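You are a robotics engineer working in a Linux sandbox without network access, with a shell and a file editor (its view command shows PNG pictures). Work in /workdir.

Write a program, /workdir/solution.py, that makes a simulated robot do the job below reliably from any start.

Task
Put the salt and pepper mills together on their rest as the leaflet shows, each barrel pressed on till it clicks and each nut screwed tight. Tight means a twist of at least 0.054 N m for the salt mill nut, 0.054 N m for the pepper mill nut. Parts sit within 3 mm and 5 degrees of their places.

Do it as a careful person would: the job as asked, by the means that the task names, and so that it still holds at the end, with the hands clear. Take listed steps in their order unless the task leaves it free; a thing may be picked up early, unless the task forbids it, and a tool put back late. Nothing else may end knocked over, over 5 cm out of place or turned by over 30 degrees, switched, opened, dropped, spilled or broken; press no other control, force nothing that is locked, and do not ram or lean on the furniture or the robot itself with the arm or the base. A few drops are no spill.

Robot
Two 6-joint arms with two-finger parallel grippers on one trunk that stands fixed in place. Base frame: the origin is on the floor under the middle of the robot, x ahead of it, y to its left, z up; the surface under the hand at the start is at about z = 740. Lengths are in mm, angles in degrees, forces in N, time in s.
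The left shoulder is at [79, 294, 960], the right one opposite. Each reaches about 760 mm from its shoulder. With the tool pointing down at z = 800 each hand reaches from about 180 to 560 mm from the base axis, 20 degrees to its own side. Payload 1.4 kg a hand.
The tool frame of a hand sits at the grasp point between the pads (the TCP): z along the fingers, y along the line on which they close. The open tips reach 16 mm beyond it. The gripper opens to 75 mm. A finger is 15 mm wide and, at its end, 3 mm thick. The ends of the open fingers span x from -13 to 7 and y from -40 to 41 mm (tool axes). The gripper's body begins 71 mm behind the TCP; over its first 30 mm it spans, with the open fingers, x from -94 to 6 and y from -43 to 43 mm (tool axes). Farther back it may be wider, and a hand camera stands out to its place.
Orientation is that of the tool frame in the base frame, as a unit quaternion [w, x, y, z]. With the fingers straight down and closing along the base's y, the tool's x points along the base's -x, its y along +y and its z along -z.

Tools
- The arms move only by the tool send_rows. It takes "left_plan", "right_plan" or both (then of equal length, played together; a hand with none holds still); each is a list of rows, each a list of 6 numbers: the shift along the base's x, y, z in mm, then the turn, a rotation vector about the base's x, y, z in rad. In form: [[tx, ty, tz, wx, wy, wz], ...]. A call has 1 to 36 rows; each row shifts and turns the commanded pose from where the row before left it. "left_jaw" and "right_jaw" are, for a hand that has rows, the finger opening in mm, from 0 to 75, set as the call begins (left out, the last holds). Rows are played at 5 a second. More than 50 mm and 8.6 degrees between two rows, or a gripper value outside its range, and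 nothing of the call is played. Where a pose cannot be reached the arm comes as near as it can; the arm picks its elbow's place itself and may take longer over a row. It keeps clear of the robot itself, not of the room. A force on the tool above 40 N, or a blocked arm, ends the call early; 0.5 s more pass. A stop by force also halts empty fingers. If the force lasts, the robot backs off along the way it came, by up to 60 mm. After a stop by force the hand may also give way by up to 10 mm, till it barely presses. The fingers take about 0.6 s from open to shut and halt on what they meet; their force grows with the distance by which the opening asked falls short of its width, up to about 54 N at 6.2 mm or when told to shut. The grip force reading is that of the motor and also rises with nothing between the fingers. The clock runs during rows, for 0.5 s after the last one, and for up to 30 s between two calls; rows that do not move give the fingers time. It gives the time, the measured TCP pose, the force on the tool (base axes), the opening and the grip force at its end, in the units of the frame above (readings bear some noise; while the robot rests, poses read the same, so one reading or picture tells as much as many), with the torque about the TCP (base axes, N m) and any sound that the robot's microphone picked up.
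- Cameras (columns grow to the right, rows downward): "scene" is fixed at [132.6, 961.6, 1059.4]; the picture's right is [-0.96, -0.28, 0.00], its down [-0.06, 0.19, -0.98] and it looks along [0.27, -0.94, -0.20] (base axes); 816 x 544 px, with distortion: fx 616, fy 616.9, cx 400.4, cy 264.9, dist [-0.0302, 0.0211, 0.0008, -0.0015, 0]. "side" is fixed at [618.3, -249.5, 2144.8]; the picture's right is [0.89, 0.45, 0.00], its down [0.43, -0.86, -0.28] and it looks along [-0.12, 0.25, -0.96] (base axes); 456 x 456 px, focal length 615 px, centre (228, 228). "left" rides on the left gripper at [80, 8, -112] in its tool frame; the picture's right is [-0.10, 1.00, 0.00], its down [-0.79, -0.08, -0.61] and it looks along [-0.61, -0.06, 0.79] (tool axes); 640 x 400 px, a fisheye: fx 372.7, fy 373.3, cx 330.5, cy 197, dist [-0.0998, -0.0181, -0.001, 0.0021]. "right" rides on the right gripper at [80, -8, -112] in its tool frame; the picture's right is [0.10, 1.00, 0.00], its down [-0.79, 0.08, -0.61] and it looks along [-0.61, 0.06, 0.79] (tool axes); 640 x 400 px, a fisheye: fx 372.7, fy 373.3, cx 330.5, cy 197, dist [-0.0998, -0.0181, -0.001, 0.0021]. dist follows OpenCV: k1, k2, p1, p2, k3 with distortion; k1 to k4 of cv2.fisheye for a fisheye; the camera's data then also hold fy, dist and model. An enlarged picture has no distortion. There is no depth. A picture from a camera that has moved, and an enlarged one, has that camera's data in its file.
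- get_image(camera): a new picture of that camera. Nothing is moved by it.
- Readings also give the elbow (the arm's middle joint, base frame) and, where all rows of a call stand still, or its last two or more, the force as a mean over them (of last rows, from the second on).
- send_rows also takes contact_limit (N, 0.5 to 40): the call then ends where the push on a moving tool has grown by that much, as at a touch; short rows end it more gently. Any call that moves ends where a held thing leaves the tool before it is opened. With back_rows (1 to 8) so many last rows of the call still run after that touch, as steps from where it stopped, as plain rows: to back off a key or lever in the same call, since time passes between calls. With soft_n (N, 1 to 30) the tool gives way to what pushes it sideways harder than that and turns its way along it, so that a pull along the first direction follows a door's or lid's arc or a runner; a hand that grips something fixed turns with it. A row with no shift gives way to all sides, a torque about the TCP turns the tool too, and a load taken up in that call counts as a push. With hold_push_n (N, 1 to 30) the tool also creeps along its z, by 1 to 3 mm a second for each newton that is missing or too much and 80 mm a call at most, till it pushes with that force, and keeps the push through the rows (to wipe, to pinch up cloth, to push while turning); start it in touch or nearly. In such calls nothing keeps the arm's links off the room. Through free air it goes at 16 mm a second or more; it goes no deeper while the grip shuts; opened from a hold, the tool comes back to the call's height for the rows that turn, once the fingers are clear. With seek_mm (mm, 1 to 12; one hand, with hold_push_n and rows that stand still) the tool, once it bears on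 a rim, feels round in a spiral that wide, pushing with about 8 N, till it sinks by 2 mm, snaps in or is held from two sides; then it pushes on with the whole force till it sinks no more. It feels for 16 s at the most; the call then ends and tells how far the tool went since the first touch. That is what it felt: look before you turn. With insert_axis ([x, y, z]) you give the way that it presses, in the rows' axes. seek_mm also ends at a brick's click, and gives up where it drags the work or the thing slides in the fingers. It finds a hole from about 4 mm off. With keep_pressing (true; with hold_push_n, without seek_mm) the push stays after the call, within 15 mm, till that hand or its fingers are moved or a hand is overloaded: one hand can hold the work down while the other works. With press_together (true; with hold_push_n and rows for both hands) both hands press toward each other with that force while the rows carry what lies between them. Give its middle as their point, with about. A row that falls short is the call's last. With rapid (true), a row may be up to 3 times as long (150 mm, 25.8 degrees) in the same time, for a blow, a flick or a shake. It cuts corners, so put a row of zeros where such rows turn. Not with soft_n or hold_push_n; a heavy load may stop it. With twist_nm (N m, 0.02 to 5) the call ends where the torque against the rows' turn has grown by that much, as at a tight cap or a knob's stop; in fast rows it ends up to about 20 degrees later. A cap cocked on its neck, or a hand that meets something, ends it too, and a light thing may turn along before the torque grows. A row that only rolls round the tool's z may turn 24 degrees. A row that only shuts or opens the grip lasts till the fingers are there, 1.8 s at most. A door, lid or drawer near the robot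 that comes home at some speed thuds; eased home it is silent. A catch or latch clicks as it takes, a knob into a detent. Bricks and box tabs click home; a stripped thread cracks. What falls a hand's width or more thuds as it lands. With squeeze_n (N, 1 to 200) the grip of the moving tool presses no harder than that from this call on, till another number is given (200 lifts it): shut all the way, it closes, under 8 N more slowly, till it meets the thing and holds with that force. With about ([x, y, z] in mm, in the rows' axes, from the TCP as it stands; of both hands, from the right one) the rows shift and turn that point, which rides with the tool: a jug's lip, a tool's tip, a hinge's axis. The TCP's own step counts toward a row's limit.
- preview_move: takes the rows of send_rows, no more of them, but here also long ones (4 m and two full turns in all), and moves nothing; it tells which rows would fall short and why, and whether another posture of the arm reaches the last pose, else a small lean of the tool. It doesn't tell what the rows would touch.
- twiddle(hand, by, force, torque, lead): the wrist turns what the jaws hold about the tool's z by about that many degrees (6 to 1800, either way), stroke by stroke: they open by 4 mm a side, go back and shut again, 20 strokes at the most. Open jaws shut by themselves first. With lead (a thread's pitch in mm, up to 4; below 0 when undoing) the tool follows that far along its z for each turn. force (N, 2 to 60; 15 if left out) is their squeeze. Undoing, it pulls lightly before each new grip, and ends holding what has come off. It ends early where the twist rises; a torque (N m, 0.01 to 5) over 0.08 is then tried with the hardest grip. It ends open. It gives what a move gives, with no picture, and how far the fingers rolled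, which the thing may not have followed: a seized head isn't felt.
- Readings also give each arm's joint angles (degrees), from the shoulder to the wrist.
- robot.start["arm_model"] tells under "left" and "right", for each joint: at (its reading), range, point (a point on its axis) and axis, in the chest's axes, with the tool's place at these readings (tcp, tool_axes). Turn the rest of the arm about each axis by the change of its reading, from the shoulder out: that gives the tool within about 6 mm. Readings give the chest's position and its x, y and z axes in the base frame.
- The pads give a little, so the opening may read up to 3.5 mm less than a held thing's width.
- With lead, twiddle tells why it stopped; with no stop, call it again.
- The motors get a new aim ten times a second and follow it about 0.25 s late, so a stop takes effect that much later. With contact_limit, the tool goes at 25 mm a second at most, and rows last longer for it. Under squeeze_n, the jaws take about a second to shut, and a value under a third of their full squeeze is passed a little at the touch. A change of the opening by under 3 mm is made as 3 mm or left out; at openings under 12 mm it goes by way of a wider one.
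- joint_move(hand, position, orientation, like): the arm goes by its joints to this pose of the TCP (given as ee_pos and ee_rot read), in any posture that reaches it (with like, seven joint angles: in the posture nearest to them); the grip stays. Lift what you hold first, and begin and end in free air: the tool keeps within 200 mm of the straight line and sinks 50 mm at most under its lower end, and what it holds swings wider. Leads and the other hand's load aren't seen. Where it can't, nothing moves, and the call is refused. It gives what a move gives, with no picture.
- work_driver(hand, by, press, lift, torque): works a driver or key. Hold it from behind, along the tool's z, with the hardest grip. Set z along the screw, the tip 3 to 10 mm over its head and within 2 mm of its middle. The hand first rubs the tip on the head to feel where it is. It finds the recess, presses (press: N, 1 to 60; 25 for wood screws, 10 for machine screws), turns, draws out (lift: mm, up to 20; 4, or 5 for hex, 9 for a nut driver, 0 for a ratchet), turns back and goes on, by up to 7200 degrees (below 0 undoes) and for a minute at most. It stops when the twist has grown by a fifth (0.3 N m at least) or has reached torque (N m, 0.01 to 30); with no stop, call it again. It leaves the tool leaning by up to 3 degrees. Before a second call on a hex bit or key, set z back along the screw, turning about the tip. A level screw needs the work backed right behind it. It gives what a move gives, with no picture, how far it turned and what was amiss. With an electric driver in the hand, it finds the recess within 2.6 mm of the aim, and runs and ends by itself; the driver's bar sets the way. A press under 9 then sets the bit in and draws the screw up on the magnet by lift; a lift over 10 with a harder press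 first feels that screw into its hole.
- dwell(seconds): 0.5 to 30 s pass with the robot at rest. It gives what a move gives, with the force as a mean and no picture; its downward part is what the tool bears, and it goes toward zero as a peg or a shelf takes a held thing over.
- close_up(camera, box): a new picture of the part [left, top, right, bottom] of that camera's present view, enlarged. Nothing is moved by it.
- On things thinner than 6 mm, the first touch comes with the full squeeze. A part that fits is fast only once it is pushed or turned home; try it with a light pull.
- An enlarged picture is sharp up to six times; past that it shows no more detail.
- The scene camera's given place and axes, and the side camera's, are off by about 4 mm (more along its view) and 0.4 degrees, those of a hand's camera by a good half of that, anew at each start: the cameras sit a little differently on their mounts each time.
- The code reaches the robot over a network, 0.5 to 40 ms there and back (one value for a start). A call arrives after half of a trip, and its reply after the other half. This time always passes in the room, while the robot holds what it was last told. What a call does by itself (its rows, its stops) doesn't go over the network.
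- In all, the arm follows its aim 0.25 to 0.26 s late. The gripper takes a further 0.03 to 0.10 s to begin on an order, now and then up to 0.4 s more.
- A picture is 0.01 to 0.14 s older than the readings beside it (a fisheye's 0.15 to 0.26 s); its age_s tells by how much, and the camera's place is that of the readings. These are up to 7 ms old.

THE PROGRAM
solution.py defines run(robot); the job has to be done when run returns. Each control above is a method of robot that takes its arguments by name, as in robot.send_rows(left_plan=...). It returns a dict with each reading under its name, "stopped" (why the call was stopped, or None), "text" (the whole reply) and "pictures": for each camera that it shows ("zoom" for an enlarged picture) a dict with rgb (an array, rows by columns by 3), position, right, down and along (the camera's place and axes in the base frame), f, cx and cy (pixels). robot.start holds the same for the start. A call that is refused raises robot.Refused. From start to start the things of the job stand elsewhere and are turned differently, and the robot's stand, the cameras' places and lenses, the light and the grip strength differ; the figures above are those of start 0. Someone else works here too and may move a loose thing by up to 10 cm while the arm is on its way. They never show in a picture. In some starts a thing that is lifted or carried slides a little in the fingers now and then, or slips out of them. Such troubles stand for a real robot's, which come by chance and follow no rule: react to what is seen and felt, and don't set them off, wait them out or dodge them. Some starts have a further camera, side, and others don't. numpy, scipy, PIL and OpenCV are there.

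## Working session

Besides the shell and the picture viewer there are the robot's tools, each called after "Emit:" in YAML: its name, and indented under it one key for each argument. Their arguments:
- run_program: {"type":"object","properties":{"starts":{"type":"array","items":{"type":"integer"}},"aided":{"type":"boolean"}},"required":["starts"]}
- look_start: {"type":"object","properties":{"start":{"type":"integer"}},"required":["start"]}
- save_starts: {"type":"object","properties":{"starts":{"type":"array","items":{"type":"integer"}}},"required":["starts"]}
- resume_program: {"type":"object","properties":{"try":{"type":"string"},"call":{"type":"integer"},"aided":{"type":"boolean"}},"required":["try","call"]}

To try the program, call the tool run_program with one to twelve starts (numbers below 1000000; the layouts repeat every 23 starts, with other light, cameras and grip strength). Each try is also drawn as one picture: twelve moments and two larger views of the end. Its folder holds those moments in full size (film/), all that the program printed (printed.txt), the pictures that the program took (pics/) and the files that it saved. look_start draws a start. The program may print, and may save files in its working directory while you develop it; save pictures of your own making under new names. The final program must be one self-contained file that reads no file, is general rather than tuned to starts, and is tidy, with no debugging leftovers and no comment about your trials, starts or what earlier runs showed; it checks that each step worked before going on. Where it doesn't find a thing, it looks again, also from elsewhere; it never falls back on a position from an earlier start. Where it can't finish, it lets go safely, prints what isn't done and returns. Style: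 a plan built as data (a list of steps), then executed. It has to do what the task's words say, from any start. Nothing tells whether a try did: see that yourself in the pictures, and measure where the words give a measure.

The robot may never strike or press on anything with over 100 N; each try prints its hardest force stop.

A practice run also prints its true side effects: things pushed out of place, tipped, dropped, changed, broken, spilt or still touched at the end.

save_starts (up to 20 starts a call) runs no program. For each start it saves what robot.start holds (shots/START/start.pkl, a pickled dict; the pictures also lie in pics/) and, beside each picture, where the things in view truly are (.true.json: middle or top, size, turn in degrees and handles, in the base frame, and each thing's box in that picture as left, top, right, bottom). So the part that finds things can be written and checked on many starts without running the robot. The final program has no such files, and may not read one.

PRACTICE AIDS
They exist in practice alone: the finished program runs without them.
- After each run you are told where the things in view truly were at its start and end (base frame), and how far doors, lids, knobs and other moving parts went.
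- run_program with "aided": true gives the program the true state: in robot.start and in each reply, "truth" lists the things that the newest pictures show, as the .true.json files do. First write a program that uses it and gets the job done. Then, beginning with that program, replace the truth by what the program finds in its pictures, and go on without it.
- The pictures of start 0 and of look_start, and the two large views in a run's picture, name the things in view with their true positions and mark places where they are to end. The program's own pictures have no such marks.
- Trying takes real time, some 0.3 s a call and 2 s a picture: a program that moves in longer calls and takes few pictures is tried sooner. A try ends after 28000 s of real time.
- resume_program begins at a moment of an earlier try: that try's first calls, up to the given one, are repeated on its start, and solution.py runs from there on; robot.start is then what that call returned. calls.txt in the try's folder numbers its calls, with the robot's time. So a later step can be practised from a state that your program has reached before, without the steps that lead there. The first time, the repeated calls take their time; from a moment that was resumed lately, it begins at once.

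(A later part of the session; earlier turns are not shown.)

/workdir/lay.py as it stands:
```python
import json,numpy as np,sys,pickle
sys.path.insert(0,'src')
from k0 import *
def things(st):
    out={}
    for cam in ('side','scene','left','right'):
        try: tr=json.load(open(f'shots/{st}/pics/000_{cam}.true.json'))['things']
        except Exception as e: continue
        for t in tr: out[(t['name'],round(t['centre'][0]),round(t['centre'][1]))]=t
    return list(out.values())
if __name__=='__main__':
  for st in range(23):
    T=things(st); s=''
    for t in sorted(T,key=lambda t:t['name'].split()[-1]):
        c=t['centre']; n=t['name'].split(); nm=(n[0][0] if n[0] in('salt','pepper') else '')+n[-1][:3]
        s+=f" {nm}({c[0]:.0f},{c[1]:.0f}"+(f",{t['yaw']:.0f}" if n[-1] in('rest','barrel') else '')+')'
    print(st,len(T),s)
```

```bash
cd /workdir; sed -n 420,809p m/h_job.py
```

```text
        axis = self.rest.pose @ mill.recess if guide == 'rest' else mill.parts[guide].pose
        place = axis[:3, 3] + axis[:3, 2] * (seat[2, 3] + height - axis[2, 3]) / axis[2, 2]
        if part.kind in ('ring', 'head'):
            turn += wrap(heading(seat) - part.key - turn, part.shape.key_period)
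        return shift(*place) @ spin(2, turn)

    def watchers(self, arm, drop):
        """Brings the idle hand, if it can, to where it sees the held part from the side and leaves it room to go down and turn."""
        idle, point = arm.other, arm.held.pose[:3, 3] - 10 * UP
        bearing = np.arctan2(*(point - shoulder(idle.side))[1::-1])
        way = shift(z=-drop * np.array([0, 0.5, 1])) @ arm.hand.pose
        with arm.stationed([*way, *(first_stroke(point) @ way[-1] if arm.held.kind == 'nut' else [])]):
            cost, T = self.planner.vantage(idle, point, 300, bearing, 40 * DEG, across=point - arm.camera.pose[:3, 3])
        note('watch', idle, cost, T, point, arm)
        if cost > 40:
            return []
        try:
            self.go(idle, T, 75)
        except NoPath:
            return []
        idle.hand.drift(1, 8)
        return [idle]

    def line_up(self, arm, watchers, mill, guide, turn, height):
        """Brings the held part over the guide, by pictures that show both."""
        part, below = arm.held, self.rest if guide == 'rest' else mill.parts[guide]
        for _ in range(3):
            around = carry(part.pose, box_corners((-28, -28, -42), (28, 28, min(55, part.shape.height))))
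            for thing, seen in zip((part, below), self.scene.look([arm, *watchers], part, below, frame=around)):
                if seen == GONE:
                    self.see(arm, thing)
            T = self.on_axis(mill, part, guide, turn, height) @ inverse(part.local)
            note('line_up', arm, T, part)
            miss = step_between(T @ part.local, part.pose)
            if np.linalg.norm(miss[:2]) < 2.5 and np.linalg.norm(miss[3:]) < 3 * DEG:
                return
            arm.glide(T, 4)
            arm.rebase(0.6)

    def insert(self, arm, mill, turn):
        part = arm.held
        entries, slides = PARTS[part.kind].entries, PARTS[part.kind].slides
        top = self.approach(part.kind)
        self.travel(arm, self.on_axis(mill, part, entries[0][1], turn, top + 6) @ inverse(part.local))
        if part.kind == 'foot':
            self.see(arm, self.rest)
        if part.kind == 'nut':
            mill.parts['head'].doubt = spread(0.8, 0.8, 0.8, 0.25, 0.25, 0)
        if part.kind in ('ring', 'barrel'):
            self.line_up(arm, [], mill, 'shaft', turn, top)
            arm.glide(self.on_axis(mill, part, 'foot', turn, entries[0][0] + 16) @ inverse(part.local), contact_limit=9)
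            arm.rebase(0.6)
        watchers = self.watchers(arm, self.above_seat_held(mill, part))
        arm.clicked = False
        for (entry, guide), (next_entry, next_guide) in itertools.pairwise([*entries, (None, None)]):
            height = max(self.above_seat_held(mill, part), entry + 9)
            self.line_up(arm, watchers, mill, guide, turn, min(top, height))

            def pose_at(height):
                return self.on_axis(mill, part, guide, turn, height)

            bottom = next_entry + 11 if next_guide else slides - 2.5 if part.kind == 'sleeve' else -1
            while self.lower(arm, pose_at, entry, bottom) and self.height(part, pose_at) > slides:
                on_loose_shaft = guide == 'shaft' and 'collar' not in mill.parts and self.height(part, pose_at) > entry - 5
                if on_loose_shaft or not self.wiggle(arm, pose_at, {'ring': 8 * DEG, 'head': 20 * DEG}.get(part.kind, 0)):
                    raise Trouble(f'the {part.kind} is held up {self.height(part, pose_at):.0f} mm above its seat')
        note('met', arm, self.height(part, pose_at))
        self.leave(arm, mill, self.height(part, pose_at))
        if self.scene.look([*watchers, arm], part) != [THERE]:
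            self.see(arm, part)
        note('seated', self, mill, part)

    def leave(self, arm, mill, height):
        """Leaves the held part in the mill, where it has come to this height above its seat. A nut is first started on its thread."""
        part, centre = arm.held, arm.held.pose[:3, 3]
        if part.kind == 'nut' and (height < 1.5 or np.hypot(*carry(inverse(mill.parts['head'].pose), centre[None])[0, :2]) > 4):
            raise Trouble('the nut has missed the shaft')
        mill.clicked |= part.kind == 'barrel' and arm.clicked
        self.seat(mill, part, max(height, 0) * (part.kind in ('barrel', 'nut')))
        arm.held = None
        if part.kind == 'nut':
            with suppress(Trouble):
                self.swing(arm, centre, arm.hand.pose, FIRST_STROKE, 3)
        self.let_go(arm)
        self.back_off(arm, 22)

    def seat(self, mill, part, height=0.0):
        """From now on the part is taken to be in the mill, at this height above its seat."""
        seat = PARTS[part.kind].seat
        base = next((mill.parts[kind] for kind in ('head', 'foot') if kind in mill.parts and PARTS[kind].seat < seat), self.rest)
        local = (mill.recess if base is self.rest else shift(z=-PARTS[base.kind].seat)) @ shift(z=seat + height)
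        local = local @ spin(2, heading(inverse(base.pose @ local) @ part.pose))
        play = 0.6 if base is self.rest else 0.3
        lean = 0.7 if part.kind in ('shaft', 'collar', 'head') else 4 if part.kind == 'barrel' and not mill.clicked else 2
        sway = (part.kind in ('collar', 'head')) * turned(inverse(local), spread(0, 0, 0, 0.5, 0.5, 0))
        part.reset(base, local, spread(play, play, 0.5 + bool(height), 0.4, 0.4, 0) + sway)
        part.doubt = spread(play + 0.3, play + 0.3, 2 if part.kind == 'shaft' else 4, lean, lean, 0) + 2 * sway
        mill.parts[part.kind] = part

    def unseat(self, part):
        for mill in self.mills.values():
            if mill.parts.get(part.kind) is part:
                del mill.parts[part.kind]

    def above_seat_held(self, mill, part):
        return part.pose[2, 3] - self.seat_pose(mill, part.kind)[2, 3]

    def above_seat(self, mill, kind):
        """How far the part was last seen above its seat; infinite if it is not on the mill's axis."""
        if kind not in mill.parts:
            return np.inf
        T = inverse(self.seat_pose(mill, kind)) @ mill.parts[kind].pose
        return T[2, 3] if np.hypot(*T[:2, 3]) < 4.5 and tilt(T) < (12 if kind == 'barrel' else 4.5) * DEG else np.inf

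    def is_fitted(self, mill, kind):
        """Whether the part was seen in its place, or the next one has gone on over it."""
        mill = self.mills[mill]
        return mill.covers(mill.parts.get(kind)) or self.above_seat(mill, kind) < PARTS[kind].sits

    def fit_part(self, mill, kind):
        """Does one leg of a part's way: to the mill, or to a stop where it is taken anew."""
        mill = self.mills[mill]
        part, goal = self.choose_part(mill, kind), self.goal(mill, kind)
        self.empty_hands(but=part)
        arm = next((arm for arm in self.arms if arm.held), None)
        if arm is None:
            origin = goal._replace(pose=part.keyed_pose) if kind in mill.parts else origin_of(part)
            arm, grasp = self.planner.plan(part, origin, goal)
            if arm is None:
                return self.clear_way(part, origin, goal)
            T = self.come_down_on(arm, part, grasp)
            if T is None or self.is_fitted(mill.name, kind) or not self.grip(arm, part, T):
                return
        self.lift(arm)
        place, T = self.planner.choose_place(arm, goal) if self.sees(arm, part) else (None, None)
        if place is goal:
            self.insert(arm, mill, heading(T))
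        elif place:
            self.set_down(arm, T)
        else:
            self.put_aside(arm)

    def clear_way(self, part, origin, goal):
        """Puts aside a loose part that keeps the hands from this one."""
        built = [thing for mill in self.mills.values() for thing in mill.parts.values()]
        loose = [thing for thing in self.scene.things if thing.kind in PARTS and thing not in [part, *built]]
        for thing in self.planner.blockers(part, origin, goal, loose):
            arm, grasp = self.planner.plan(thing, origin_of(thing))
            if arm:
                T = self.come_down_on(arm, thing, grasp)
                if T is not None and self.grip(arm, thing, T):
                    self.put_aside(arm)
                return
        raise Trouble(f'no way is found to bring the {part.kind} to its place')

    def press_barrel(self, mill):
        """Grips the barrel by its top, sets it upright and pushes it down till it clicks.

        One that clicks in askew is pressed once more; one that will not click is set onto its catches anew.
        """
        mill = self.mills[mill]
        barrel, had_clicked = mill.parts['barrel'], mill.clicked
        self.empty_hands()

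        def upright():
            height = 9 if mill.presses % 3 == 2 and not had_clicked else self.above_seat(mill, 'barrel')
            return self.on_axis(mill, barrel, 'foot', heading(barrel.pose), height)

        arm, grasp = self.planner.presser(barrel, upright(), self.standing(mill))
        if self.come_down_on(arm, barrel, grasp) is None or not self.is_fitted(mill.name, 'barrel'):
            return
        arm.shut(200)
        if not arm.has(barrel):
            raise Trouble('the top of the barrel is not between the fingers')
        arm.clicked = False
        try:
            self.press(arm, upright() @ inverse(barrel.pose) @ arm.hand.pose)
        finally:
            mill.presses, mill.clicked, mill.latched = mill.presses + 1, had_clicked or arm.clicked, had_clicked
            self.seat(mill, barrel, 0 if mill.clicked else np.clip(self.above_seat(mill, 'barrel'), 0, 8))
        self.let_go(arm)
        self.back_off(arm, HOVER)
        self.see(arm, barrel)
        mill.clicked = self.above_seat(mill, 'barrel') < (3.5 if mill.clicked else 1.5)
        mill.latched = mill.clicked and (had_clicked or tilt(barrel.pose) < 1.1 * DEG)
        note('seated', self, mill, barrel)

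    @staticmethod
    def press(arm, T):
        """Pushes down from the pose, harder and harder till just after a click, and steers against straying sideways."""
        arm.glide(T, 3)
        steer = np.zeros(3)
        for push in range(2, 31, 2):
            clicked = arm.clicked
            arm.play([arm.joints(shift(*steer) @ T, push, np.zeros(3))])
            miss, lag = arm.miss(T), np.linalg.norm((arm.sent - arm.hand.pose)[:3, 3])
            note('press', push, miss, tw(step_between(T, arm.hand.pose))[3:], arm.wrench, 'lag', lag.round(), steer[:2])
            astray = np.hypot(*miss[:2])
            if clicked or astray > 7.5 or miss[2] < -16 or lag > 112:
                return
            steer[:2] -= unit(miss[:2]) * max(astray - 1.5, 0)

    @staticmethod
    def swing(arm, centre, T, angle, push):
        """Swings the hand from the pose T clockwise round the upright line through the centre, pushing down."""
        with suppress(Slip):
            arm.move([arm.joints(P, push) for P in swung(centre, np.linspace(0, -angle, 16)) @ T], 44, 1)

    def stroke(self, arm, nut, on_nut, angle, squeeze):
        """Comes down on the nut, turns it and goes back to over it; gives the twist at the end of the turn in N mm."""
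        centre = nut.pose[:3, 3]
        T = shift(*centre) @ on_nut
        arm.glide(T, 8)
        arm.settle(T)
        arm.shut(squeeze)
        if not arm.has(nut):
            raise Trouble('the nut is not between the fingers')
        self.swing(arm, centre, T, angle, 1.5)
        loaded, done = arm.wrench[5], heading(arm.hand.pose @ inverse(T))
        arm.open(NUT_JAW)
        twist = loaded - max(arm.wrench[5], 0)
        note('turned', f'sq {squeeze} by {-done / DEG:.0f} Mz {loaded:.0f} {arm.wrench[5]:.0f}', arm.miss(swung(centre, done) @ T), truth(centre, 4)[-260:] if STATE.get('truth') else '')
        arm.move([arm.joints(P) for P in shift(z=OVER_NUT) @ swung(centre, np.linspace(done, 0, 8)) @ T], 44)
        arm.rebase(0.5)
        return twist

    def run_down_nut(self, mill):
        """Screws the nut down onto the head while the other hand watches the gap close."""
        mill = self.mills[mill]
        head, nut = mill.parts['head'], mill.parts['nut']
        self.clear_hands()
        watcher, view, arm, T, angle = self.planner.two_hands(self.planner.side_views, nut, nut, self.standing(mill), 150 * DEG)
        on_nut = shift(*-nut.pose[:3, 3]) @ T
        self.go(watcher, view, 75)
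        self.see(watcher, head)
        self.go(arm, shift(z=OVER_NUT) @ T, NUT_JAW)
        self.see(arm, nut)
        least, in_vain = np.inf, 0.0
        while True:
            mill.parts['foot'].loosen(spread(0.4, 0.4, 0, 0, 0, 0))
            nut.loosen(spread(0.1, 0.1, 0.7, 0.1, 0.1, 0))
            if self.scene.look([watcher, arm], head, nut, doubt=0)[1] == GONE:
                self.see(arm, nut)
            gap = (inverse(head.pose) @ nut.pose)[2, 3] - head.shape.height
            note('gap', round(gap, 2))
            if gap < least - 0.3:
                least, in_vain = gap, 0.0
            if gap < 0.3 or in_vain > 400 * DEG:
                break
            self.stroke(arm, nut, on_nut, angle, 10)
            in_vain += angle
        if gap > 1.5:
            raise Trouble('the nut does not go down')
        mill.snug = True

    def reach_round(self, arm, head, T):
        """Puts the open fingers round the head from the side."""
        on_head = shift(*-head.pose[:3, 3]) @ T
        self.travel(arm, T @ shift(z=-BACK_OFF), 75)
        for back in (22, 0):
            self.see(arm, head)
            T = shift(*head.pose[:3, 3]) @ on_head @ shift(z=-back)
            arm.glide(T, 6)
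            arm.rebase()
        arm.settle(T, tolerance=0.8)

    def tighten_nut(self, mill):
        """One hand holds the head. The other turns the nut till it slips in the fingers, twice, at well over the twist asked for."""
        mill = self.mills[mill]
        head, nut = mill.parts['head'], mill.parts['nut']
        self.clear_hands()
        holder, hold, arm, T, angle = self.planner.two_hands(self.planner.side_grips, head, nut, self.standing(mill), 60 * DEG)
        on_nut = shift(*-nut.pose[:3, 3]) @ T
        self.reach_round(holder, head, hold)
        holder.shut(32)
        if not holder.has(head):
            raise Trouble('the head is not between the fingers')
        mill.parts['foot'].loosen(spread(0.4, 0.4, 0.1, 0.5, 0.5, 0))
        self.go(arm, shift(z=OVER_NUT) @ shift(*nut.pose[:3, 3]) @ on_nut, NUT_JAW)
        self.see(arm, nut)
        squeeze, twists = 24, []
        while not mill.tight and len(twists) < 20:
            twists.append(self.stroke(arm, nut, on_nut, angle, squeeze))
            mill.tight = len(twists) > 1 and min(twists[-2:]) > SURE_TWIST
            if twists[-1] <= SURE_TWIST:
                squeeze = min(squeeze + (9 if twists[-1] > TIGHT else 2), 54)
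            self.scene.look([arm], nut, doubt=0)
        self.park(arm)
        holder.open(75)
        holder.glide(holder.hand.pose @ shift(z=-BACK_OFF))
        mill.parts['foot'].loosen(spread(0.4, 0.4, 0.1, 0.5, 0.5, 0))
        self.see(holder, head)
        note('seated', self, mill, nut)

    def look_over(self):
        """A last look, which shows that both mills still stand as they were built."""
        for mill in self.mills.values():
            arm = self.visit(mill.parts['head'].centre, 260)
            for kind in ('head', 'nut'):
                self.see(arm, mill.parts[kind])
        self.looked_over = True

    # -- troubles

    def unload(self):
        """Takes the push off the hands and sees what they still hold. A loose part is lifted clear, anything else is let go."""
        for arm in self.arms:
            if not arm.parked:
                arm.relax(2)
                if arm.held and not arm.has(arm.held):
                    self.lose(arm.held)
                    arm.held = None
                if arm.held:
                    self.lift(arm)
                elif not arm.jaw:
                    self.let_go(arm)

    def recover(self, afresh):
        """Unloads the hands and finds again what was lost. afresh asks that what is held be put aside, so that it is taken anew."""
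        self.unload()
        if afresh or self.scene.lost:
            self.empty_hands()
        while self.scene.lost:
            self.seek(self.scene.lost[0])

    def clear_hands(self):
        self.empty_hands()
        lower = min(self.arms, key=lambda arm: arm.hand.pose[2, 3] + 1000 * arm.parked)
        if not lower.parked:
            self.travel(lower, parking(lower.side))
            lower.parked = True

    def withdraw(self):
        self.unload()
        self.clear_hands()

    def undone(self, plan):
        return [step for step in plan if not step.check(self, *step.arguments)]

    def work(self, plan):
        """Works at the first step that is not done, till all are; if one cannot be done, gives the reason."""
        tries, troubles, troubled, reason = Counter(), Counter(), False, None
        while self.undone(plan):
            step = self.undone(plan)[0]
            note('step', self, step, tries[step])
            if not tries[step]:
                reason, self.planner.shunned = 'it did not come out right', []
            tries[step] += 1
            if tries[step] > ATTEMPTS:
                return reason
            try:
                if troubled:
                    self.recover(afresh=troubles[step] % 3 == 2 and 'shaft' not in step.arguments)
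                    troubled = False
                    step = self.undone(plan)[0]
                step.action(self, *step.arguments)
            except Hopeless as end:
                return str(end)
            except self.troubles as trouble:
                note('TROUBLE', trouble)
                self.planner.shun_latest()
                reason, troubled = str(trouble), True
                troubles[step] += 1


Step = namedtuple('Step', 'words action check arguments')
FINISHES = {'barrel': [('press home', Job.press_barrel, lambda job, mill: job.mills[mill].latched)],
            'nut': [('screw down', Job.run_down_nut, lambda job, mill: job.mills[mill].snug),
                    ('tighten', Job.tighten_nut, lambda job, mill: job.mills[mill].tight)]}
PLAN = [Step('find the rest', Job.find_rest, Job.has_rest, ()),
        Step('calibrate the arms', Job.calibrate, lambda job: job.calibrated, ()),
        Step('find the parts', Job.find_parts, lambda job: not job.scene.sorting, ())]
for kind, mill in itertools.product(PARTS, ('salt', 'pepper')):
    PLAN.append(Step(f"fit the {mill} mill's {kind}", Job.fit_part, Job.is_fitted, (mill, kind)))
    for verb, action, check in FINISHES.get(kind, []):
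        PLAN.append(Step(f"{verb} the {mill} mill's {kind}", action, check, (mill,)))
PLAN.append(Step('look the mills over', Job.look_over, lambda job: job.looked_over, ()))
PLAN.append(Step('take the hands away', Job.withdraw, lambda job: all(arm.parked and not arm.held for arm in job.arms), ()))


def run(robot):
    job = Job(robot)
    reason = job.work(PLAN)
    if not reason:
        print('Both mills are put together.')
        return
    undone = job.undone(PLAN[:-1])
    job.scene.lost.clear()
    job.work(PLAN[-1:])
    print(f'Stopped because {reason}. Not done:', '; '.join(step.words for step in undone + job.undone(PLAN[-1:])))
```

View /workdir/runs/030_start124/v/030.jpg

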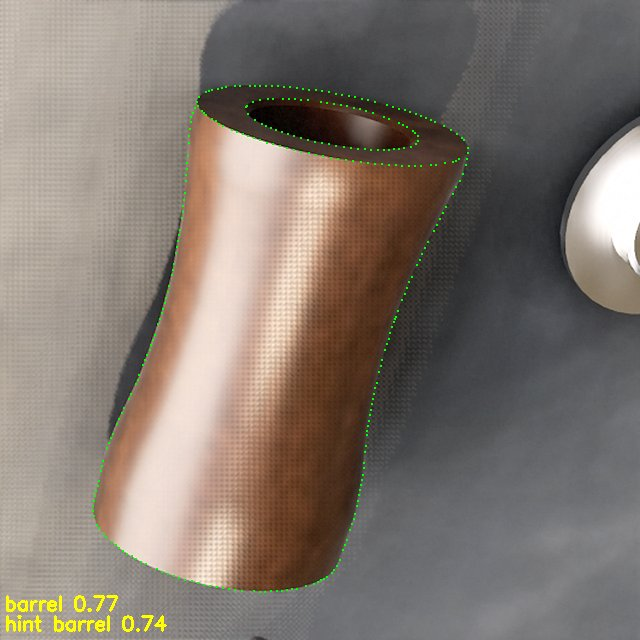

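```bash
cd /workdir; cat dev.py; cat build.py; grep THING runs/030_start124/log.txt | cut -c1-330
```

```text
# ---- development harness (never part of the final program)
import pickle, time, sys, io, os, traceback
np.set_printoptions(precision=1,suppress=True,linewidth=220)
T0=time.time(); LOG=None; STATE=dict(view=None,n=0,im=None,tap=None)
def log(*a):
    global LOG
    if LOG is None: LOG=open('log.txt','w')
    t=STATE['tap']; print(f"[{t.n if t else 0}]",*a,file=LOG,flush=True)
class Tap:
    def __init__(s,robot,n=0):
        s.robot=robot; s.start=robot.start; s.Refused=robot.Refused; s.f=open('tap.pkl','wb'); s.n=n; s.t={}; STATE['tap']=s; s.clock=0
        s.put('start',{},robot.start)
    def put(s,name,kw,r):
        r=dict(r); r['pictures']={k:dict(v,rgb=None) for k,v in r.get('pictures',{}).items()}
        pickle.dump((name,kw,r),s.f); s.f.flush()
    def __getattr__(s,name):
        def call(**kw):
            t=time.time(); r=getattr(s.robot,name)(**kw); s.n+=1; a=s.t.setdefault(name,[0,0]); a[0]+=1; a[1]+=round(time.time()-t,1)
            s.put(name,kw,r); s.clock=r.get('clock',s.clock)
            if r.get('truth'): STATE['truth']=r['truth']
            extra=[l for l in r['text'].split('\n') if re.search('sound|click|thud|crack|leant|reach|slid|left the|heard',l)]
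            if r['stopped'] or (extra and name!='preview_move'): log('!!',name,r['stopped'],' | '.join(extra)[:300])
            return r
        return call
def canvas(view):
    if STATE['view'] is not view:
        STATE['view']=view; STATE['n']+=1; STATE['im']=(255*(view.rgb[...,::-1]/255.)**.7).astype(np.uint8).copy(); STATE['row']=0
    return STATE['im']
def draw(view,T,points,col,text=None):
    im=canvas(view)
    for u in view.project(carry(T,points)): im[max(0,min(639,int(u[1]+.5))):int(u[1]+2.5),max(0,int(u[0]+.5)):int(u[0]+2.5)]=col
    if text: STATE['row']+=1; cv2.putText(im,text,(4,640-20*STATE['row']+10),0,.65,(0,255,255),2)
    os.makedirs('v',exist_ok=True); cv2.imwrite(f"v/{STATE['n']:03d}.jpg",im,[cv2.IMWRITE_JPEG_QUALITY,85])
def tw(x): return np.r_[x[:3],np.degrees(x[3:])]
def truth(near,radius=45):
    t=STATE.get('truth') or []
    if isinstance(t,dict): t=t.get('things',[])
    return ' '.join(f"{x['name'].split()[-1]}({x['centre'][0]},{x['centre'][1]},{x['centre'][2]} y{x['yaw']} t{x['tilt']})" for x in t if 'centre' in x and np.hypot(*(np.array(x['centre'][:2])-near[:2]))<radius)
def note(tag,*a):
    if tag=='TROUBLE': STATE['troubles']=STATE.get('troubles',0)+1
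    if tag=='observe':
        arm,view,thing,F,moved=a; d=step_between(thing.pose,arm.camera.pose@F.pose)
        draw(view,F.pose,F.points,(0,255,0) if F.support>.3 else (0,0,255),f'{thing.kind} {F.support:.2f}')
        log(f"v{STATE['n']} {arm.side[0]} see {thing.kind} {F.support:.2f} s{F.surprise:.0f} n{len(F.points)} d{tw(d)[:5]}",'MOVED' if moved else '')
    elif tag=='key':
        view,thing,T,votes=a; draw(view,T,thing.shape.key_edges(inverse(T)[:3,3],thing.key).points,(255,0,255))
        v=np.roll(votes,-votes.argmax()); log(f"    key {thing.key/DEG:.1f} now {votes.argmax()*.5:.1f} peak {votes.max():.0f} next {v[16:-16].max():.0f} world {heading(thing.keyed_pose)/DEG:.1f}")
    elif tag=='inspect':
        hint,best,close=a; canvas(close); draw(close,np.eye(4),np.zeros((0,3)),0,f'hint {hint.kind} {hint.support:.2f}')
        log(f"v{STATE['n']} inspect {hint.kind} {hint.support:.2f} at {hint.pose[:2,3]} ->",[(b.kind,round(float(b.support),2),round(float(b.evidence),1)) for b in best[:3]])
    elif tag=='things':
        for t in sorted(a[0].scene.things,key=lambda t:t.kind): log('THING',t.kind,t.centre,f'key {heading(t.keyed_pose)/DEG:.0f} sup',np.round(t.supports,2).tolist(),f'tone {t.tone:.2f}',np.round(t.tones,2).tolist())
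        for arm in a[0].arms: log(arm.side,*(arm.hand.errors/Hand.UNITS)[:2],arm.camera.local[:3,3])
        cv2.imwrite('busy.png',cv2.resize(np.clip(a[0].scene.busy.reshape(66,-1)*2500,0,255).astype(np.uint8)[::-1,::-1],None,fx=5,fy=5,interpolation=0))
    elif tag=='plan':
        part,arm,g,c1,c=a; log(f'PLAN {part.kind} at {part.centre} {arm.side} pitch {PITCHES[tuple(g)]/DEG:.0f} bearing {BEARINGS[tuple(g)]/DEG:.0f} pick {c1:.1f} total {c:.1f}')
    elif tag=='grip':
        arm,part,off=a; log('grip',part.kind,arm.opening,'off',off,'REGRIP'*bool(np.linalg.norm(off[::2])>4+part.misses),'force',arm.wrench[:3],'pads on part',carry(inverse(part.pose)@arm.hand.pose,GRIP_POINT[None])[0])
    elif tag=='lower':
        arm,h,T,push=a; log(f'  lower {h:.1f} p{push:.0f} miss',arm.miss(T,arm.held.local[:3,3]),'F',arm.wrench[:3])
    elif tag=='line_up':
        arm,T,part=a; log('line_up miss',arm.miss(T,part.local[:3,3]),'turn',tw(step_between(T,arm.hand.pose))[3:])
    elif tag=='wiggle': log('  wiggle',f'{a[1]:.1f} -> {a[2]:.1f}',a[0].wrench[:3])
    elif tag=='stroke': c=a[0]; log(f'STROKE hold {c[0].side} pitch {np.degrees(np.arccos(-c[1][2,2])):.0f} turn pitch {np.degrees(np.arccos(-c[3][2,2])):.0f} angle {c[4]/DEG:.0f} merit {a[1]:.0f}')
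    elif tag=='watch':
        idle,cost,T,point,arm=a; s1=point-(T@idle.camera.local)[:3,3]; s2=point-arm.camera.pose[:3,3]
        log(f'WATCH cost {cost:.1f} dist {np.linalg.norm(s1):.0f} from vertical {np.degrees(np.arccos(-unit(s1)[2])):.0f} own {np.degrees(np.arccos(-unit(s2)[2])):.0f} apart {np.degrees(np.arccos(unit(s1)@unit(s2))):.0f}')
    elif tag=='step':
        job,step,tries=a; k=PLAN.index(step)
        if not tries: checkpoint(job,k)
        if not tries or STATE.get('k')!=k: log('=====',k,step.words,f'clock {STATE["tap"].clock:.0f} real {time.time()-T0:.0f} cpu {time.process_time():.0f}')
        STATE['k']=k
        if time.time()-T0>STATE.get('limit',1e9): raise Hopeless('time is up')
    elif tag=='met': log('met',a[1])
    elif tag=='seated':
        job,mill,part=a; log('SEATED',mill.name,part.kind,tw(to_twist(inverse(job.seat_pose(mill,part.kind))@part.pose))[:3],f'tilt {tilt(part.pose)/DEG:.1f}','TRUE',truth(part.centre))
    else: log(tag,*a)
class Pk(pickle.Pickler):
    def persistent_id(s,o):
        if isinstance(o,Tap): return ('tap',)
        if o is STATE['tap'].Refused: return ('refused',)
        if o is Trouble: return ('cls','Trouble')
        if isinstance(o,type) and globals().get(o.__name__) is o and o.__name__ in ('Job','Mill','Scene','Belief','Thing','Frame','Hand','Arm','Planner','Place'): return ('cls',o.__name__)
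        if isinstance(o,(Hull,Lathe)): return ('shape',[k for k,v in SHAPES.items() if v is o][0])
class Un(pickle.Unpickler):
    def persistent_load(s,p): return STATE['tap'].Refused if p[0]=='refused' else STATE['tap'] if p[0]=='tap' else globals()[p[1]] if p[0]=='cls' else SHAPES[p[1]]
def checkpoint(job,name):
    for arm in job.arms: arm.reply=dict(arm.reply,pictures={})
    with open(f'ck_{name}.pkl','wb') as f: pickle.dump(STATE['tap'].n,f); Pk(f).dump(job)
def restore(robot,path):
    f=open(path,'rb'); n=pickle.load(f); Tap(robot,n); job=Un(f).load()
    for t in job.scene.things+job.scene.lost: t.__dict__.setdefault('misses',0)
    return job
import sys,glob,re
# usage: build.py final | build.py driver.py LAST [run step]
src=''
for f in sorted(glob.glob('/workdir/m/[a-z]_*.py')):
    src+=re.sub(r'^from [a-z]_\w+ import \*\n','',open(f).read(),flags=re.M)
if sys.argv[1]=='final':
    src=re.sub(r'^ *note\(.*\)\n','',src,flags=re.M)
else:
    R=(sys.argv[3],int(sys.argv[4])) if len(sys.argv)>3 else None
    src+='\n'+open('/workdir/dev.py').read()+f'\nLAST={sys.argv[2]}\nRESUME={R!r}\n'+open('/workdir/'+sys.argv[1]).read()
    if R:
        import pickle; print('resume at call',pickle.load(open(f'/workdir/runs/{R[0]}/ck_{R[1]}.pkl','rb')))
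open('/workdir/solution.py','w').write(src); compile(src,'solution.py','exec'); print(len(src.split('\n')),'lines')
[91] THING barrel [ 431.9 -274.1  766.2] key -3 sup [0.77] tone -0.02 [[-0.02, 3.49]]
[91] THING barrel [522.2 370.5 766.3] key -135 sup [0.83, 0.75, 0.73] tone 0.09 [[0.15, 3.41], [0.05, 1.39], [-0.07, 1.05]]
[91] THING collar [ 405.3 -195.9  749.5] key -0 sup [0.85] tone 0.61 [[0.61, 0.36]]
[91] THING collar [427.8 279.4 749.5] key 0 sup [0.82, 0.69] tone -0.10 [[-0.07, 0.57], [-0.14, 0.4]]
[91] THING foot [272.8 -94.5 754. ] key 167 sup [0.75] tone 0.43 [[0.43, 0.04]]
[91] THING foot [338.5 233.  753.9] key 179 sup [0.61, 0.42] tone -2.59 [[-2.58, 0.48], [-2.61, 0.29]]
[91] THING head [394.6  99.3 758.2] key 72 sup [0.93, 0.97] tone -0.20 [[-0.19, 0.85], [-0.22, 0.15]]
[91] THING head [617.4 259.5 758. ] key 5 sup [0.55, 0.61, 0.45, 0.44, 0.4] tone -3.32 [[-3.44, 1.94], [-3.48, 0.97], [-3.66, 0.89], [-3.26, 0.74], [-2.38, 0.73]]
[91] THING holder [537.1 -48.2 749. ] key 101 sup [0.9, 0.95, 0.96] tone 0.00 []
[91] THING holder [ 619.1 -429.4  748.9] key 0 sup [0.76, 0.37, 0.53] tone 0.00 []
[91] THING holder [ 414.1 -440.3  749.1] key 0 sup [0.88] tone 0.00 []
[91] THING holder [828.6 542.6 749. ] key 0 sup [0.63] tone 0.00 []
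[91] THING nut [678.6  -5.2 748.9] key 0 sup [0.55, 0.54, 0.54, 0.33, 0.38, 0.35] tone -0.05 [[-0.01, 2.25], [-0.11, 0.72], [-0.1, 0.86]]
[91] THING nut [566.2 471.1 749. ] key -0 sup [0.56, 0.57] tone -3.79 [[-3.83, 1.27], [-3.7, 0.59]]
[91] THING rest [560.4 135.2 749.9] key -8 sup [0.85, 0.9, 0.88, 0.74, 0.82, 0.82, 0.79, 0.81, 0.83] tone 0.00 []
[91] THING ring [344.1 -14.2 751. ] key 113 sup [0.63, 0.64, 0.54] tone -1.47 [[-0.3, 0.22], [-1.99, 0.33], [-1.79, 0.27]]
[91] THING ring [408.5 203.  751. ] key 78 sup [0.77] tone 0.98 [[0.98, 0.42]]
[91] THING shaft [545.8 -79.  828.3] key -175 sup [0.5, 0.7, 0.6, 0.71] tone -0.03 [[-0.04, 3.02], [-0.01, 0.97], [-0.06, 1.02], [-0.02, 1.01]]
[91] THING shaft [532.  -16.  828.6] key 132 sup [0.65, 0.57, 0.63] tone -1.06 [[-1.05, 3.02], [-0.94, 1.09], [-1.19, 1.15]]
[91] THING sleeve [ 659.2 -138.6  751. ] key -0 sup [0.9, 0.72, 0.76] tone -3.68 [[-3.68, 2.07], [-3.78, 0.67], [-3.61, 0.8]]
[91] THING sleeve [382.6 354.4 751.1] key 0 sup [0.86, 0.64] tone -3.35 [[-3.01, 0.16], [-3.56, 0.26]]
```

```bash
cd /workdir; cat replay.py; cat ck.py; cat t_tone.py; cat tapio.py; ls runs | tail -30; ls runs/031_start139 | head -60; ls runs/031_start139/pics | head; ls runs/031_start139/pics | wc -l; df -h /workdir | tail -1
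```

```text
import pickle,cv2,glob,os,sys,numpy as np
from tapio import load
class Fake:
    class Refused(Exception): pass
    def __init__(s,run):
        s.calls=load(run,False); s.start=s.calls[0][2]; s.k=0
        s.files=sorted(glob.glob(f'/workdir/runs/{run}/pics/*_zoom.png'),key=lambda f:int(os.path.basename(f).split('_')[0])); s.p=0
        n=sum(c[0]=='close_up' for c in s.calls); s.files=s.files[-n:]
    def __getattr__(s,name):
        def call(**kw):
            s.k+=1
            if s.k>=len(s.calls): raise SystemExit('end of replay')
            n,_,r=s.calls[s.k]
            assert n==name,(s.k,n,name)
            if name=='close_up':
                r['pictures']['zoom']['rgb']=cv2.imread(s.files[s.p])[...,::-1].copy(); s.file=s.files[s.p]; s.p+=1
            return r
        return call
def module(path):
    import types; m=types.ModuleType('sol'); sys.modules['sol']=m; exec(compile(open(path).read(),path,'exec'),m.__dict__); return m
# load a checkpoint offline: m,job=load('026_start31',22)
import sys,os,pickle,numpy as np
from replay import module
m=module(os.environ.get('SOL','/workdir/solution.py'))
class Dummy:
    class Refused(Exception): pass
    start={'pictures':{}}
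def load(run,k):
    cwd=os.getcwd(); os.makedirs('/tmp/ckw',exist_ok=True); os.chdir('/tmp/ckw')
    job=m.restore(Dummy(),f'/workdir/runs/{run}/ck_{k}.pkl'); os.chdir(cwd); m.note=lambda *a:None
    return job
def show(job):
    for t in job.scene.things: print(t.kind,t.centre.round(),round(m.tilt(t.pose)/m.DEG))
import cv2,glob
from tapio import load as tapload
def view_at(run,call):
    calls=tapload(run,False); files=sorted(glob.glob(f'/workdir/runs/{run}/pics/*_zoom.png'),key=lambda f:int(os.path.basename(f).split('_')[0]))
    n=sum(c[0]=='close_up' for c in calls); files=files[-n:]; k=sum(c[0]=='close_up' for c in calls[:call+1])-1
    assert calls[call][0]=='close_up'
    p=dict(calls[call][2]['pictures']['zoom'],rgb=cv2.imread(files[k])[...,::-1].copy()); return m.View(p)
import sys,os,numpy as np,traceback
from replay import *
from lay import things
os.makedirs('/tmp/rp',exist_ok=True); os.chdir('/tmp/rp')
m=module('/workdir/solution.py')
def note(tag,*a):
    if tag=='TROUBLE': traceback.print_exc(); raise SystemExit
m.note=note
for run in sys.argv[1:]:
    st=int(run.split('start')[1]); job=m.Job(Fake(run))
    try: job.work(m.PLAN[:3])
    except (AssertionError,SystemExit) as e: print('ended',e)
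    os.chdir('/workdir'); T=things(st%23); os.chdir('/tmp/rp'); out=[]
    for kind in ('foot','shaft','ring','barrel','head','nut'):
        tr=[t for t in T if t['name'].endswith(kind)]
        if not tr: continue
        tr=tr[0]; sg=1 if 'salt' in tr['name'] else -1
        P=sorted(job.scene.of_kind(kind),key=lambda t:np.linalg.norm(t.centre[:2]-tr['centre'][:2]))
        if len(P)>1: out.append(f"{kind} {sg*(P[0].tone-P[1].tone):.2f}"+(' '+' '.join(str(np.round(p.tones,1).tolist()).replace(' ','') for p in P) if kind in('x',) else ''))
    print(st,' | '.join(out),flush=True)
import pickle,cv2,numpy as np
def load(run,pics=True):
    out=[]; f=open(f'/workdir/runs/{run}/tap.pkl','rb')
    while True:
        try: n,kw,r=pickle.load(f)
        except (EOFError,pickle.UnpicklingError): return out
        if pics:
            for p in r['pictures'].values():
                if p['rgb'] is not None: p['rgb']=cv2.imdecode(p['rgb'],1)
        out.append((n,kw,r))
def bgr(p,g=.75): return (255*(p['rgb'][...,::-1]/255.)**g).astype(np.uint8)
027_start60
027_start61
027_start62
027_start63
027_start66
027_start68
028_start61
029_start61
030_start115
030_start117
030_start118
030_start119
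030_start120
030_start122
030_start123
030_start124
030_start128
030_start133
030_start134
030_start137
031_start139
031_start144
031_start148
031_start149
031_start150
031_start152
031_start153
031_start154
031_start155
031_start158
busy.png
calls.txt
ck_0.pkl
ck_1.pkl
ck_10.pkl
ck_11.pkl
ck_12.pkl
ck_13.pkl
ck_14.pkl
ck_15.pkl
ck_16.pkl
ck_17.pkl
ck_18.pkl
ck_19.pkl
ck_2.pkl
ck_20.pkl
ck_21.pkl
ck_22.pkl
ck_23.pkl
ck_24.pkl
ck_25.pkl
ck_26.pkl
ck_3.pkl
ck_4.pkl
ck_5.pkl
ck_6.pkl
ck_7.pkl
ck_8.pkl
ck_9.pkl
film
film.png
log.txt
pics
printed.txt
solution.py
tap.pkl
v
000_left.json
000_left.png
000_right.json
000_right.png
000_scene.json
000_scene.png
000_side.json
000_side.png
002_zoom.json
002_zoom.png
736
/dev/vda        252G   20G   63G  24% /
```

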